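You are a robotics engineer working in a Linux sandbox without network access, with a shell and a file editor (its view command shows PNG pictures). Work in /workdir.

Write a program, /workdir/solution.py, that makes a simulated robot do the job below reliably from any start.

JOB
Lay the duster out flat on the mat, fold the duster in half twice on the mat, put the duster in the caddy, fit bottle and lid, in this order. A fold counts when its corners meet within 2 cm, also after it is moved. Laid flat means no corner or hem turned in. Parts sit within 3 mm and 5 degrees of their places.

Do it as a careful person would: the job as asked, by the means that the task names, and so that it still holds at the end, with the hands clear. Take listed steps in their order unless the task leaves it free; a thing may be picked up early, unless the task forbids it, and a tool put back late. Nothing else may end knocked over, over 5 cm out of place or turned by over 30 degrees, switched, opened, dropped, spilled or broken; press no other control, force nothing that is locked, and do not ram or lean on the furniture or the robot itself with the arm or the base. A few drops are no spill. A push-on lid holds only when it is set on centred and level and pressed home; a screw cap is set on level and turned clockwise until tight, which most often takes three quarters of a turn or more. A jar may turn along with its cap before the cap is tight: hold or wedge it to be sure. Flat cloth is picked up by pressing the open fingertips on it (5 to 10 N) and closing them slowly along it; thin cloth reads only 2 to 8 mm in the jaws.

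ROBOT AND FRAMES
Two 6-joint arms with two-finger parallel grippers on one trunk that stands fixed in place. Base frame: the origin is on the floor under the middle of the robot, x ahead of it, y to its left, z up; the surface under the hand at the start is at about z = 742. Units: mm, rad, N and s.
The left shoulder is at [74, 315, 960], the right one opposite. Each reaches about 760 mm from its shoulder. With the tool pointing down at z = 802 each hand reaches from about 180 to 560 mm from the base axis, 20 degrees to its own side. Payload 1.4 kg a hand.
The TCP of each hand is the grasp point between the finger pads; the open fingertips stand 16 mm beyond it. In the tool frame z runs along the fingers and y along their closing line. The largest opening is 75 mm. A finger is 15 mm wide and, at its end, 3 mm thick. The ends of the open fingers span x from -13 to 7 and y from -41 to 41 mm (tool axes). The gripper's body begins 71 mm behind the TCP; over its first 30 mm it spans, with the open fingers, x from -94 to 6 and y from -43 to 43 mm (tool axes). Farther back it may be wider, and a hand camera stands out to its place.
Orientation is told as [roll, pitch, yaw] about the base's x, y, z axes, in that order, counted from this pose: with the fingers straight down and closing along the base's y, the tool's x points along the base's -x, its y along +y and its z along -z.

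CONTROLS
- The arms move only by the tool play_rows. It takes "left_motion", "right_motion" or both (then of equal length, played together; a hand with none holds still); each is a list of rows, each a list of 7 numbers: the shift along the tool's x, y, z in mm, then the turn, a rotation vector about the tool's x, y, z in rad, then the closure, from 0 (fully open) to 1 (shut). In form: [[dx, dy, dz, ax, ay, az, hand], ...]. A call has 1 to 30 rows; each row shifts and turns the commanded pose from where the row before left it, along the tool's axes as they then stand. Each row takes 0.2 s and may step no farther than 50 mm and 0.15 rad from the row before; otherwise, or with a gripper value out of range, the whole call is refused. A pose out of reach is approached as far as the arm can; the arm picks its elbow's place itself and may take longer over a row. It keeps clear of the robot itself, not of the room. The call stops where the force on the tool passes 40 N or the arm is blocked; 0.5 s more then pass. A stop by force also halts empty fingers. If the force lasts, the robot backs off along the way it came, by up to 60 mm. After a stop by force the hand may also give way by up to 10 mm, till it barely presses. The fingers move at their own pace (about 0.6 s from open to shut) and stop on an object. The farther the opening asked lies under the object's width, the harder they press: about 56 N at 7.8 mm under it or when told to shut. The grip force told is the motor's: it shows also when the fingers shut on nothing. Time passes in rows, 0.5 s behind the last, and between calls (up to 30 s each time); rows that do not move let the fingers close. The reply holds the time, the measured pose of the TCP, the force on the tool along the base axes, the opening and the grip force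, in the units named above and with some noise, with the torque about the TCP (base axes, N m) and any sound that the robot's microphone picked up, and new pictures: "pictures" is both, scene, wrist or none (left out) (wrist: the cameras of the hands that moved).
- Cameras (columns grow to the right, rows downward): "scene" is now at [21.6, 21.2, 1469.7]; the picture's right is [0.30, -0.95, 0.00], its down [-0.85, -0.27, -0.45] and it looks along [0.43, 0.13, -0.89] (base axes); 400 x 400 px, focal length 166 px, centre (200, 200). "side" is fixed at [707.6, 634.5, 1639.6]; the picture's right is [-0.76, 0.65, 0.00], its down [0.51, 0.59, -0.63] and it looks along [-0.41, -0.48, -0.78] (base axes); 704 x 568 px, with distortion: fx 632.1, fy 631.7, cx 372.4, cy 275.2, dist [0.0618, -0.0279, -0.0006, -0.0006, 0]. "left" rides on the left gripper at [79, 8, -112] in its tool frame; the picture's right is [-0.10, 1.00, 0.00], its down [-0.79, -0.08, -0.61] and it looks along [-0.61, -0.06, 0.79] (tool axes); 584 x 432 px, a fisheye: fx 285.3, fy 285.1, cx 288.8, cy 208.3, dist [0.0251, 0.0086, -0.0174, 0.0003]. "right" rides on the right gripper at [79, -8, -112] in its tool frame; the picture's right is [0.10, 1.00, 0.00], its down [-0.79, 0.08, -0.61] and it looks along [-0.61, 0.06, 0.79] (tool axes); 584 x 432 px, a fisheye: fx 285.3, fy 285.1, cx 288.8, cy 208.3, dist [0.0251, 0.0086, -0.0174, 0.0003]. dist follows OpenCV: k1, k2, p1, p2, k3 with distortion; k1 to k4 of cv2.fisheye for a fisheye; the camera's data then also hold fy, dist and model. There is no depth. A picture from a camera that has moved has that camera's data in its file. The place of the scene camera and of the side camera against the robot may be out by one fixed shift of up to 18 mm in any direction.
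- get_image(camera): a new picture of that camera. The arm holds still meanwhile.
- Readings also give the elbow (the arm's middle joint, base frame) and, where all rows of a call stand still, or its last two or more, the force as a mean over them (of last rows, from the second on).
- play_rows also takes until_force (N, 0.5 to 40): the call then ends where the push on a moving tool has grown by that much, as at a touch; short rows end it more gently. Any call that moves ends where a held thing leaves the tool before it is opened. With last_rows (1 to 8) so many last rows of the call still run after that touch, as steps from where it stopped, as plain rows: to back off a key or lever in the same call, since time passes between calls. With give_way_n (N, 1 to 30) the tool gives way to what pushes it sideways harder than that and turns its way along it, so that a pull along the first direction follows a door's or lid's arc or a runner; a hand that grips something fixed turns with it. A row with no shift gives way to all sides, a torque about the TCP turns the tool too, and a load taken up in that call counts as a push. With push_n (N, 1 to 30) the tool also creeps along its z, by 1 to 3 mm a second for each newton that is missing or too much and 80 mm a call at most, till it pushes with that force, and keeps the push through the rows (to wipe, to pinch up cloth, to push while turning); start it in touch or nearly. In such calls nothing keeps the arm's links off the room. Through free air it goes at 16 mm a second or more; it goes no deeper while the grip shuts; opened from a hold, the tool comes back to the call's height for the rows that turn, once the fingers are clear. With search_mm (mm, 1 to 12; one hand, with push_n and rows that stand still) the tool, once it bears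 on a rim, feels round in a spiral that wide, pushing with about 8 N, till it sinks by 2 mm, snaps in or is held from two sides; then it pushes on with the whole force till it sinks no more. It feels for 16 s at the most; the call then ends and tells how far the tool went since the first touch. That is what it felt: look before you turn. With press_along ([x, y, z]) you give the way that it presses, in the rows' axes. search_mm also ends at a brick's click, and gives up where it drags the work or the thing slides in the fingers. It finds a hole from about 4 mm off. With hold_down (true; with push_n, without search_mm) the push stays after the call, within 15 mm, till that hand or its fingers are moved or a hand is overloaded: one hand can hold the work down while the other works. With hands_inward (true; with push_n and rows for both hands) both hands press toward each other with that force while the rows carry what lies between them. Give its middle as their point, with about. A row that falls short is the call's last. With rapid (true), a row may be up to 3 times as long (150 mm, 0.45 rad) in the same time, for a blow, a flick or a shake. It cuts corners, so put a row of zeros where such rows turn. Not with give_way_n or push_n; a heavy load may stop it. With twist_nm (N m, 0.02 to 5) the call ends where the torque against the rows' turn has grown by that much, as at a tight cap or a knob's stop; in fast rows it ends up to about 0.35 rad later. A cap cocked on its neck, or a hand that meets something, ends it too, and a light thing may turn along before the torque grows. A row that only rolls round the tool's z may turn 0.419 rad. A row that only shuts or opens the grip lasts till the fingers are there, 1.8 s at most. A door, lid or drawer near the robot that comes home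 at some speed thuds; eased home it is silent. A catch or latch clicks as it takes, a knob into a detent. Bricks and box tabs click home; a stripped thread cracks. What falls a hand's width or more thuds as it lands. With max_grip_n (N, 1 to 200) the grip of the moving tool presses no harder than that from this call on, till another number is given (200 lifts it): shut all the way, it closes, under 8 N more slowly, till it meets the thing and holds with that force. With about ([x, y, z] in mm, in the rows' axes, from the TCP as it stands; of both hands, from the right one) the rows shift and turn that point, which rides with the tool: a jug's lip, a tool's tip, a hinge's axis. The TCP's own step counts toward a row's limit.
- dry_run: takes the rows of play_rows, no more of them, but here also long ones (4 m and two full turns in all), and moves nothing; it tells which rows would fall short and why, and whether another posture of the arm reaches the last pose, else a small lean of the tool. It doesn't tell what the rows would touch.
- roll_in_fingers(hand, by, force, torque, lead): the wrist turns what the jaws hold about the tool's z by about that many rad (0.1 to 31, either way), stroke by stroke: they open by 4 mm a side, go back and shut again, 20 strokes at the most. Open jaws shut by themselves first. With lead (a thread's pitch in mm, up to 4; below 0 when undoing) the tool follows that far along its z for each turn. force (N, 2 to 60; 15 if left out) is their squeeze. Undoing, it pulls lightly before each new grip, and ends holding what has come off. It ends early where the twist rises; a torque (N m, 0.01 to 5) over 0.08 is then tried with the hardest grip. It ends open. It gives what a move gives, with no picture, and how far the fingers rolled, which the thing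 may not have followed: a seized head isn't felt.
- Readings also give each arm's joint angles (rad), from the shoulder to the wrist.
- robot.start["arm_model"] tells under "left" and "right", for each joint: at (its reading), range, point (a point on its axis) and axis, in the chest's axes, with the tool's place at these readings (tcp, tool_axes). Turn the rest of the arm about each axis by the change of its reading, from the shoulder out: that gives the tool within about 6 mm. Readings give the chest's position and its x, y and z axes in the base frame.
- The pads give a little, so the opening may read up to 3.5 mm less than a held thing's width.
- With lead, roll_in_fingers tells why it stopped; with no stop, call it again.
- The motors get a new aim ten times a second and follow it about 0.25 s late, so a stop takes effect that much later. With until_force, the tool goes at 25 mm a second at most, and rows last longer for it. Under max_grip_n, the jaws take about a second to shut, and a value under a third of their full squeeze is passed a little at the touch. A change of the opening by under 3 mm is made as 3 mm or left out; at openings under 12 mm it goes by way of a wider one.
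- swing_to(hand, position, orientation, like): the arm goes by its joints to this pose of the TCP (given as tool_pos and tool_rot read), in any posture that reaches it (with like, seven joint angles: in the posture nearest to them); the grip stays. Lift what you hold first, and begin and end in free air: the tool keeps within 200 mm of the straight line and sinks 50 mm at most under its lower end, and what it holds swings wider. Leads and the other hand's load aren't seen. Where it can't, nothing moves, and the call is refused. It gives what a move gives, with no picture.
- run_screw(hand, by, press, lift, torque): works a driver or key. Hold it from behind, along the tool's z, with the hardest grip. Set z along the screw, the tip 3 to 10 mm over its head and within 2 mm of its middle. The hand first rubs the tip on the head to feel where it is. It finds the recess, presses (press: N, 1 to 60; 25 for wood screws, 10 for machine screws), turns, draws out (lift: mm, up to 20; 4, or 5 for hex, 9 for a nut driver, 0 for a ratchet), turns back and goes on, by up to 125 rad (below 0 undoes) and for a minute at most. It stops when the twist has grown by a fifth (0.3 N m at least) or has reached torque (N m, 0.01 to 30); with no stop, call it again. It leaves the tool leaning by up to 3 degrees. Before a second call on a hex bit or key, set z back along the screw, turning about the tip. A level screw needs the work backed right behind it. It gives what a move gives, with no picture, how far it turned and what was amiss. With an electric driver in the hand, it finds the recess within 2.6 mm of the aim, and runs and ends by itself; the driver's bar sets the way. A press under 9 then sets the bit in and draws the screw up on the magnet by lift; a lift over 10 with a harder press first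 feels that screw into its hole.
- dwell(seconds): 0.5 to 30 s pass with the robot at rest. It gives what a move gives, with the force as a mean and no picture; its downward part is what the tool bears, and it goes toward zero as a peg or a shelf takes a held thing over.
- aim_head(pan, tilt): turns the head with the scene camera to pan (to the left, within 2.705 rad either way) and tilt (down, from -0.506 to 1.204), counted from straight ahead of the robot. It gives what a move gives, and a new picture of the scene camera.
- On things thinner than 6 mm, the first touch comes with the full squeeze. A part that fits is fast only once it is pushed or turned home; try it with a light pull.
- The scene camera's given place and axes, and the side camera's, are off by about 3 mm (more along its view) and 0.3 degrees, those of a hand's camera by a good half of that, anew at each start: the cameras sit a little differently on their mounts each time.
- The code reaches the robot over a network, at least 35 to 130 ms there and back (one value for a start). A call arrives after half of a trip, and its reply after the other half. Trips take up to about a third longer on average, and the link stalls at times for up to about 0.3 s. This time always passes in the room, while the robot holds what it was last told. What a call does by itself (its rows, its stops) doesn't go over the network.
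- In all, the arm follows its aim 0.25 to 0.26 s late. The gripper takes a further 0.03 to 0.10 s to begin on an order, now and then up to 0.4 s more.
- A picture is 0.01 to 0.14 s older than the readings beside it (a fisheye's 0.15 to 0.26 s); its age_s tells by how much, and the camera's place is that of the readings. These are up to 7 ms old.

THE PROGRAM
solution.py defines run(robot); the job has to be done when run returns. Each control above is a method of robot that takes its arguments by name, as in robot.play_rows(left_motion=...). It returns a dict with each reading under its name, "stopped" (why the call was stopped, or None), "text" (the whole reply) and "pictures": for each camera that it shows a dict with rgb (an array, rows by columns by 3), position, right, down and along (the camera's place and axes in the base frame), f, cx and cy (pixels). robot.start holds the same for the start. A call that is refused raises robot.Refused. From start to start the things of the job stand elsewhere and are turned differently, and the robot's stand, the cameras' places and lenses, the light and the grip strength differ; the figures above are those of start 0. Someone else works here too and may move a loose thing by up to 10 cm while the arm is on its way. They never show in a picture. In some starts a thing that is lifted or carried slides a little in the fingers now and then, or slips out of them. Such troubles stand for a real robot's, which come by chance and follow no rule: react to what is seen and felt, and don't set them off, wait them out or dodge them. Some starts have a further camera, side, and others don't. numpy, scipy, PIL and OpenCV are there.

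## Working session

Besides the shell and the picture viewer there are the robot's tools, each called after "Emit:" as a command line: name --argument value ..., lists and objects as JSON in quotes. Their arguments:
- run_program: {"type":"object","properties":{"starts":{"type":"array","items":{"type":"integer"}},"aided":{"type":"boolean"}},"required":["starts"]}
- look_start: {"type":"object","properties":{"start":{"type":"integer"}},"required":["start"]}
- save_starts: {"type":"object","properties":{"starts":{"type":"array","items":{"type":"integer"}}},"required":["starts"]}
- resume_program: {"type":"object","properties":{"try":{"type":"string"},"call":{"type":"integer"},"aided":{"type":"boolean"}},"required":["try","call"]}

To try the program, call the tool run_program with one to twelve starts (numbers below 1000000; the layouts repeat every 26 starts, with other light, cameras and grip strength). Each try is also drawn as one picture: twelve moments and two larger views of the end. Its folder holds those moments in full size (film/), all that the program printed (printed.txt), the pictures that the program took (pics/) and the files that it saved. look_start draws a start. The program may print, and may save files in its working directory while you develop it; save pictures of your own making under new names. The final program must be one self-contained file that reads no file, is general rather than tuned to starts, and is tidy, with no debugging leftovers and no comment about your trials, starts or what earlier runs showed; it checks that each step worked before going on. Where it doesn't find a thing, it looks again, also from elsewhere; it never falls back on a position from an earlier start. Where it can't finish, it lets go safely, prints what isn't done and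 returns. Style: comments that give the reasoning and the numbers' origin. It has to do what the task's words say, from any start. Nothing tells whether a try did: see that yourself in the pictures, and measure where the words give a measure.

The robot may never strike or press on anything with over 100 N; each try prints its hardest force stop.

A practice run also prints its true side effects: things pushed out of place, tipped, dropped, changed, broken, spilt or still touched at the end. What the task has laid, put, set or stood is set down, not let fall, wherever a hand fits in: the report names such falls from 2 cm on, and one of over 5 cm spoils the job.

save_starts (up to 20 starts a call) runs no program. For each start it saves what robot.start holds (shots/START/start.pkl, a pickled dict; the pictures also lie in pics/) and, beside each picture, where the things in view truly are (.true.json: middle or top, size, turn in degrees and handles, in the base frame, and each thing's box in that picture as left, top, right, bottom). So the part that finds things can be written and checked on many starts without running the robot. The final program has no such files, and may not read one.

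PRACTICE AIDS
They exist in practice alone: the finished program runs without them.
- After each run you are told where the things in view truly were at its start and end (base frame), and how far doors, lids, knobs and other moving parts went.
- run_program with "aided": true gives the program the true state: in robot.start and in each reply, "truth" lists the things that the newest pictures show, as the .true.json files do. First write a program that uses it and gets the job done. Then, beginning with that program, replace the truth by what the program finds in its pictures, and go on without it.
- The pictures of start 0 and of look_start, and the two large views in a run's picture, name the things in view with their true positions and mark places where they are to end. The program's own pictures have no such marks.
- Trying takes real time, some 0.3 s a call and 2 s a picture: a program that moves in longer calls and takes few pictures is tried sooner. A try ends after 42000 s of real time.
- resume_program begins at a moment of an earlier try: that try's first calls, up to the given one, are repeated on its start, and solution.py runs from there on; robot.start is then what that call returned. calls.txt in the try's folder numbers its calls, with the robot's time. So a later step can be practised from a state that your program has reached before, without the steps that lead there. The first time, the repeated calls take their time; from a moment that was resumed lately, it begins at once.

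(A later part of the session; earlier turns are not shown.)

```bash
cd /workdir; cat src/p06_cloth_sight.py; sed -n 1,200p src/p04_looking.py
```

```text
# ----------------------------------------------------------------------------
# Seeing the duster
# ----------------------------------------------------------------------------

DUSTER = 295.0          # its side, as it measures when flat
CLOTH_Z = MAT_Z + 2     # where its hems lie


def borders(mask, origin):
    """The outer border of each part of a map: anticlockwise, a point to each mm."""
    contours, _ = cv2.findContours(mask.astype(np.uint8), cv2.RETR_EXTERNAL, cv2.CHAIN_APPROX_NONE)
    for contour in sorted(contours, key=cv2.contourArea, reverse=True):
        if cv2.contourArea(contour) < 300:
            break
        points = ndimage.gaussian_filter1d(contour[:, 0, ::-1] + origin, 1.0, axis=0, mode="wrap")
        if np.sum(cross2(points, np.roll(points, -1, axis=0))) < 0:
            points = points[::-1]
        points = np.vstack([points, points[:1]])
        way = np.r_[0, np.cumsum(np.linalg.norm(np.diff(points, axis=0), axis=1))]
        yield np.c_[tuple(np.interp(np.arange(0, way[-1]), way, points[:, k]) for k in (0, 1))]


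class Spot:
    """A point of the duster's outline, the way out of the cloth there, and where it was seen from.

    A `raised` one, such as a fold's edge, is placed only roughly by a single picture."""

    def __init__(self, tip, out, eye=None, raised=False):
        self.tip, self.out, self.eye, self.raised = at(tip, CLOTH_Z), out, eye, raised


class Corner(Spot):
    """A point that juts out of the duster's outline."""

    def __init__(self, border, index, eye):
        steps, ways, feet, self.runs, self.hems = np.arange(1, 200), [], [], [], []
        for side in (1, -1):
            edge = border[(index + side * steps) % len(border)]
            foot, way = edge[4:24].mean(0), unit(edge[14:24].mean(0) - edge[4:14].mean(0))
            straight = (np.abs(cross2(way, edge - foot)) < 2 + 0.08 * steps) & ((edge - foot) @ way > 0.9 * steps - 20)
            self.runs.append(int(np.argmin(np.r_[straight, False])))
            self.hems.append(edge)
            ways.append(way)
            feet.append(foot)
        self.ways = ways    # along its two hems; the cloth is on the first one's left and the second one's right
        self.angle = float(np.arccos(np.clip(ways[0] @ ways[1], -1, 1)))
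        super().__init__(border[index], unit([ways[0][1] - ways[1][1], ways[1][0] - ways[0][0]] - ways[0] - ways[1]), eye)
        self.apex = feet[0] + ways[0] * cross2(feet[1] - feet[0], ways[1]) / max(cross2(ways[0], ways[1]), 0.1)
        self.blunt = norm(self.apex - border[index])
        self.creases = 0.0

    def hem_spot(self, hem, distance):
        edge = self.hems[hem]
        way = unit(edge[distance + 20] - edge[distance - 20])
        return Spot(edge[distance], left_of(way) * (1 if hem else -1), self.eye)

    def rate(self):
        """0 to 1: how much it looks like a true corner that lies free.

        Those are square, sharp, smooth, and their hems run straight for a while.
        A fold that meets a hem looks much the same, but shows a crease or a round tip."""
        square = 0.25 + 0.75 * min(ramp(self.angle, 2.3, 1.75), 0.5 + 0.5 * ramp(self.angle, 0.8, 1.25))
        sharp = 0.3 + 0.7 * ramp(self.blunt * np.sin(self.angle / 2), 5.5, 2.5)
        free = 0.25 + 0.45 * ramp(min(self.runs), 20, 60) + 0.3 * ramp(max(self.runs), 40, 130)
        self.quality = square * sharp * free * (0.45 + 0.55 * ramp(self.creases, 0.05, 0.02))


class Sighting:
    """The duster in one picture, as a map of the mat's plane with 1 mm to a cell."""

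    def __init__(self, view, centre, half):
        cells = np.arange(-half, half + 1.0)
        grid = np.stack(np.meshgrid(centre[0] + cells, centre[1] + cells, [CLOTH_Z], indexing="ij"), -1)[:, :, 0]
        uv = view.project(grid).reshape(len(cells), len(cells), 2).astype(np.float32)

        def mapped(image):
            return cv2.remap(image.astype(np.float32), uv, None, cv2.INTER_LINEAR)

        self.origin, inside = grid[0, 0, :2], view.inside(uv)
        self.cloth = inside & (mapped(view.yellowness()) > 0.11)
        self.hidden = ~inside | (mapped(view.covered & ~view.yellow() & ~view.blue()) > 0.5)
        self.hidden &= ndimage.binary_dilation(ndimage.binary_erosion(self.hidden, iterations=3), iterations=4)
        self.blind = ndimage.binary_dilation(self.hidden, iterations=4)
        self.cloth = ndimage.binary_fill_holes(self.cloth)
        shade = cv2.GaussianBlur(np.log(mapped(view.smooth[..., :2].sum(2)) + 10), (0, 0), 1.5)
        slope = np.hypot(*np.gradient(shade))
        within = ndimage.binary_erosion(self.cloth, iterations=6)
        self.corners = []
        for border in borders(self.cloth, self.origin):
            ahead, behind = np.roll(border, -14, axis=0) - border, border - np.roll(border, 14, axis=0)
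            bend = np.arctan2(cross2(behind, ahead), np.sum(behind * ahead, axis=1))
            for index in np.flatnonzero((bend > 0.5) & (bend == ndimage.maximum_filter1d(bend, 25, mode="wrap"))):
                if self.blind[self.cell(border[(index + np.arange(-10, 11)) % len(border)])].any():
                    continue
                corner = Corner(border, index, view.p)
                near = within & (np.linalg.norm(grid - corner.tip, axis=2) < 42)
                corner.creases = float(np.percentile(slope[near], 95)) if near.any() else 1.0
                corner.rate()
                self.corners.append(corner)

    def cell(self, points):
        index = np.clip(np.round(np.asarray(points)[..., :2] - self.origin).astype(int), 0, len(self.cloth) - 1)
        return index[..., 0], index[..., 1]


def meeting(eyes, points):
    """Where the rays from the eyes through the points pass nearest to each other, and by how much they miss."""
    across = [np.eye(3) - np.outer(*[unit(p - eye)] * 2) for eye, p in zip(eyes, points)]
    spot = np.linalg.solve(sum(across) + 1e-9 * np.eye(3), sum(a @ eye for a, eye in zip(across, eyes)))
    return spot, 2 * max(norm(a @ (spot - eye)) for a, eye in zip(across, eyes))


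class Duster:
    """What one or two pictures tell of the duster: outline, area and corners."""

    def __init__(self, views, centre, half=MAT_HALF + 90):
        sightings = [Sighting(view, centre, half) for view in views]
        # A raised part hides some mat behind it, but another piece for each camera.
        mask = np.any([s.cloth for s in sightings], axis=0) & np.all([s.cloth | s.blind for s in sightings], axis=0)
        parts = blobs(mask, 2500)
        if not parts:
            raise Failed("the duster was not found")
        first, last, self.eye = sightings[0], sightings[-1], views[0].p
        self.border = next(borders(parts[0], first.origin))
        self.spread = parts[0].sum() / DUSTER**2
        self.centre = np.argwhere(parts[0]).mean(0) + first.origin
        self.unseen = int(np.sum(first.blind[first.cell(self.border)] & last.blind[last.cell(self.border)]))
        self.corners, left_over = [], sorted(last.corners if last is not first else [], key=lambda c: -c.quality)
        for corner in sorted(first.corners, key=lambda c: -c.quality):
            for twin in left_over:
                spot, miss = meeting((corner.eye, twin.eye), (corner.tip, twin.tip))
                if miss < 6 and MAT_Z - 10 < spot[2] < MAT_Z + 50 and corner.out @ twin.out > 0.7:
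                    left_over.remove(twin)
                    corner.tip, corner.out = spot, unit(corner.out + twin.out)
                    # What stands off the mat mostly has other layers under it.
                    corner.quality = (corner.quality + twin.quality) / 2 * (0.5 + 0.5 * ramp(spot[2], 775, 752))
                    break
            else:
                corner.quality *= 0.9 if last is first or last.blind[last.cell(corner.tip)] else 0.4
            self.corners.append(corner)
        for corner in left_over:
            corner.quality *= 0.9 if first.blind[first.cell(corner.tip)] else 0.4
        self.corners = [c for c in self.corners + left_over
                        if np.linalg.norm(self.border - c.tip[:2], axis=1).min() < 22]
        self.corners.sort(key=lambda c: -c.quality)

    def rectangle(self, way):
        """The rectangle that its outline follows best, with its first axis nearest to this direction."""
        centre, size, angle = cv2.minAreaRect(self.border.astype(np.float32))
        turns = int(np.round(wrap(heading(way) - np.radians(angle)) / (np.pi / 2)))
        first = np.r_[centre, np.radians(angle) + turns * np.pi / 2, np.roll(size, turns) / 2]
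        x = least_squares(lambda x: Square(x[:2], x[2], x[3:]).outside(self.border), first,
                          loss="soft_l1", f_scale=2, x_scale=[1, 1, 0.01, 1, 1]).x
        return Square(x[:2], x[2], x[3:])

    def tips(self, box):
        """The points of its outline that reach farthest toward the corners of this rectangle."""
        return np.array([self.border[np.argmax(self.border @ way)] for way in Square((0, 0), box.yaw, 1).corners()])

    def quad(self, box):
        """Where its sides meet near the corners of this rectangle; a tip that curls up doesn't count."""
        local, corners = box.local(self.border), []
        for signs in Square((0, 0), 0, 1).corners():
            inside, rows, offsets = box.half - local * signs, [], []
            for axis in (0, 1):
                edge = inside[(inside[:, 1 - axis] > 20) & (inside[:, 1 - axis] < 75) & (inside[:, axis] < 18)]
                slope, offset = np.polyfit(edge[:, 1 - axis], edge[:, axis], 1) if len(edge) > 20 else (0, 0)
                # Hems wave, so only half of the slope is trusted to go on.
                rows.append(np.roll((1, -slope / 2), axis))
                offsets.append(offset + slope / 2 * 47)
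            corners.append(box.place(signs * (box.half - np.linalg.solve(rows, offsets))))
        return np.array(corners)

    def bulge(self, a, b):
        """How far the outline strays from the straight line between two of its points."""
        i, j = sorted(int(np.argmin(np.linalg.norm(self.border - p[:2], axis=1))) for p in (a, b))
        arcs = self.border[i:j + 1], np.vstack([self.border[j:], self.border[:i + 1]])
        return min(float(np.abs(cross2(unit((b - a)[:2]), arc - a[:2])).max()) for arc in arcs)


# ----------------------------------------------------------------------------
# Looking
# ----------------------------------------------------------------------------

def scene_view(rig, target):
    """A picture from the head, turned to the target."""
    pan = np.clip(heading(target), -2.7, 2.7)
    tilt = np.clip(np.arctan2(1470 - MAT_Z, norm(target[:2]) - 20), 0, 1.2)   # the head is at z = 1470
    return View(rig.take(rig.robot.aim_head(pan=float(pan), tilt=float(tilt)))["pictures"]["scene"])


def find_mat(view):
    """The mat in a picture from the head, or None."""
    for part in blobs(view.blue(), 300):
        points = view.on_plane(np.argwhere(part)[:, ::-1], MAT_Z)[:, :2]
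        centre, size, angle = cv2.minAreaRect(points.astype(np.float32))
        if np.abs(np.array(size) / (2 * MAT_HALF) - 1).max() > 0.15:
            continue
        border = view.on_plane(mat_border(view), MAT_Z)
        first = np.r_[centre, wrap(np.radians(angle), np.pi / 2)]
        border = border[np.abs(Square(first[:2], first[2], MAT_HALF).outside(border)) < 25]
        if len(border) > 60:
            fit = least_squares(lambda x: Square(x[:2], x[2], MAT_HALF).outside(border), first,
                                loss="soft_l1", f_scale=3, x_scale=[1, 1, 0.005]).x
            return Square(fit[:2], fit[2], MAT_HALF)
    return None


def viewpoint(rig, hand, points, distance, unlike=(), divide=None, wish=-UP):
    """A pose from which the hand's camera sees these points past its shut fingers, looking about along `wish`.

    With `divide`, the arm keeps to its own side of that y, for the other's sake."""
    offset, mount = hand_camera(hand)
    points, now = np.reshape(points, (-1, 3)), rig.angles(hand)
    centre, best = points.mean(0), (np.inf, None)
    home, rng = bearing(hand, centre), rig.chance
    for _ in range(5000):
        rot = turn(rng.uniform(-0.2, 1.0) * at(along(home - np.pi / 2), 0)) @ \
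            facing(home + rng.uniform(-2.0, 2.0), rng.uniform(-0.7, 0.3))
        sight = rot @ mount @ unit([rng.uniform(-0.6, 0.6), rng.uniform(-0.5, -0.1), 1])
        eye = centre - sight * distance * rng.uniform(0.85, 1.2)
        p = eye - rot @ offset
        if sight @ wish < 0.7 or (p + TIP * rot[:, 2])[2] < MAT_Z + 55 or not reaches(hand, p, rot):
            continue
        c = (points - eye) @ rot @ mount
        radius = np.hypot(c[:, 0], c[:, 1]) + 1e-9
        uv = (289, 208) + 285 * c[:, :2] * (np.arctan2(radius, c[:, 2]) / radius)[:, None]
        seen = (uv[:, 1] > 12) & (np.hypot(*(uv - (289, 208)).T) < 275) & ~behind_gripper(uv, 0)
        q = inverse(hand, p, rot)[0]
        cost = 8 * (1 - seen.mean()) + 3 * (1 - sight @ wish) + abs(norm(eye - centre) / distance - 1)
        cost += 0.1 * np.abs(q - now).max() + sum(max(0.0, 1.5 - norm(eye - v.p) / 100) for v in unlike)
        if cost >= best[0]:
            continue
        shape = balls(hand, q)
        if divide is None:
            apart = gap(shape, balls(OTHER[hand], rig.angles(OTHER[hand])))
        else:
            apart = 2 * (SIDE[hand] * (shape[:, 1] - divide) - shape[:, 3]).min()
        if apart > 30 and rig.room_gap(hand, q) > 20:
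            best = cost, (p, rot)
    if best[1] is None:
        raise Failed("the %s hand finds no place to look from" % hand)
    return best[1]


def park(rig, hands, still=0):
    goals = {hand: rest_stance(hand) for hand in hands
             if norm(rig.arms[hand].goal[0] - rest_stance(hand).pose(hand)[0]) > 1}
    if goals:
        rig.swing(goals, still)


def look_at(rig, hands, points, distance, unlike=(), wish=-UP):
    """Moves these empty hands to good viewpoints and takes a picture with each."""
    divide = float(np.clip(np.mean(points, axis=0)[1], -20, 80)) if len(hands) == 2 else None
    poses = {hand: viewpoint(rig, hand, points, distance, unlike, divide, wish) for hand in hands}
    for hand in hands:
        rig.arms[hand].closure = 1.0
    rig.swing(poses, still=3)
    return [rig.look(hand) for hand in hands]


def spread_over(square, z, count=5):
    grid = np.linspace(-1, 1, count)
    return np.array([at(square.place(square.half * np.array([a, b])), z) for a in grid for b in grid])


def leaflet_boxes(mat, foot):
    """The leaflet stands 50 mm or more behind the job's things; it is 265 mm high and leans back by 30 degrees."""
    return {"leaflet up to %d" % top: (Square(mat.place((foot + behind + 500, 0)), mat.yaw, 500), top)
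            for behind, top in ((40, 780.0), (64, 830.0), (92, 1010.0))}


def calibrate(rig):
    """Finds the mat, then lets each hand see it from several sides until its pictures hold no surprise."""
    park(rig, SIDE, still=1)
    for target in ((430, 50), (430, 300), (430, -250), (700, 0)):
        rig.mat = find_mat(scene_view(rig, np.array(target, float)))
        if rig.mat is not None:
            break
    else:
        raise Failed("the mat was not found")
    # Until the things are found, the hands keep above the tallest of them, the bottle.
    rig.room = {"things": (Square(rig.mat.centre, 0, 2000), 846.0), **leaflet_boxes(rig.mat, MAT_HALF)}
    seen, agreed = [], dict.fromkeys(SIDE, 0)
    for _ in range(6):
        seen = seen[-4:] + look_at(rig, SIDE, spread_over(rig.mat, MAT_Z), 430, unlike=seen)
        for hand, view in zip(SIDE, seen[-2:]):
            if view.support < 100 or (agreed[hand] and norm(view.surprise[:3]) > 16):
                rig.arms[hand].calibration, agreed[hand] = Calibration(hand), 0
            else:
                agreed[hand] += 1
        if min(agreed.values()) >= 2:
            break
    else:
        raise Failed("the hands do not see the mat's edges")
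    # The head's camera may be out by 18 mm. That now shows as a shift of both arms'
    # bases; moving the mat instead keeps the sums about reach right.
    shift = np.mean([arm.calibration.mean[24:26] for arm in rig.arms.values()], axis=0)
    rig.mat.centre -= shift
    for arm in rig.arms.values():
        arm.calibration.mean[24:26] -= shift
        arm.goal = arm.pose()
```

```bash
cd /workdir; ls; cat build.sh; wc -l src/*; cat ed.py
```

```text
av.py
build.sh
caldata.pkl
cz.py
e1.py
e10.py
e11.py
e12.py
e13.py
e14.py
e15.py
e17.py
e17b.py
e18.py
e18x.py
e19.py
e19all.py
e19r.py
e2.py
e20.py
e21.py
e22.py
e3.py
e4.py
e5.py
e6.py
e7.py
e8.py
e9.py
ed.py
f1.py
f2.py
f3.py
f4.py
f5.py
f6.py
fk.py
hs.py
hv.py
hw.py
hx.py
kin.py
ld.py
lg.sh
lib.py
lr.sh
mock.py
mont.py
mot0.py
mres.py
mres2.py
old
pics
pp.py
pv.py
q
rc.py
rr.py
runs
rv.py
shots
show_truth.py
sm.py
solution.py
src
start0
t1.py
t10.py
t11.py
t12.py
t13.py
t14.py
t15.py
t16.py
t17.py
t18.py
t19.py
t2.py
t20.py
t21.py
t22.py
t23.py
t24.py
t25.py
t26.py
t27.py
t28.py
t29.py
t3.py
t30.py
t31.py
t32.py
t33.py
t34.py
t35.py
t36.py
t37.py
t38.py
t39.py
t4.py
t40.py
t41.py
t42.py
t43.py
t44.py
t45.py
t46.py
t47.py
t48.py
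t49.py
t5.py
t50.py
t51.py
t52.py
t53.py
t54.py
t55.py
t56.py
t57.py
t58.py
t59.py
t6.py
t60.py
t61.py
t7.py
t70.py
t71.py
t72.py
t73.py
t8.py
t80.py
t81.py
t9.py
t90.py
t91.py
t92.py
t93.py
t94.py
tr.py
v
vis.py
vw.py
vw2.py
x1.py
x2.py
x3.py
#!/bin/bash
cd /workdir
cat src/p[0-9]*.py | grep -v '#DEV$' > lib.py
if [ "$1" = dev ]; then cat src/p[0-9]*.py src/dev.py $2 > solution.py; else cp lib.py solution.py; fi
python3 -c "import ast;ast.parse(open('solution.py').read());ast.parse(open('lib.py').read())"
   119 src/dev.py
   279 src/p01_geometry.py
   187 src/p02_camera.py
   473 src/p03_arm.py
   125 src/p04_looking.py
   205 src/p05_parts_sight.py
   180 src/p06_cloth_sight.py
   301 src/p07_pinching.py
   362 src/p08_opening.py
   492 src/p09_folding.py
   416 src/p10_parts_work.py
    38 src/p11_main.py
  3177 total
def sub(path, old, new, n=1):
    s=open(path).read(); assert s.count(old)>=1,(path,old); assert n==0 or s.count(old)==n,(path,old,s.count(old)); open(path,'w').write(s.replace(old,new))
def between(path,a,b,new):
    s=open(path).read(); i=s.index(a); j=s.index(b,i) if b else len(s); open(path,'w').write(s[:i]+new+s[j:])
import glob
P={int(f[5:7]):f for f in glob.glob('src/p[0-9]*.py')}
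```

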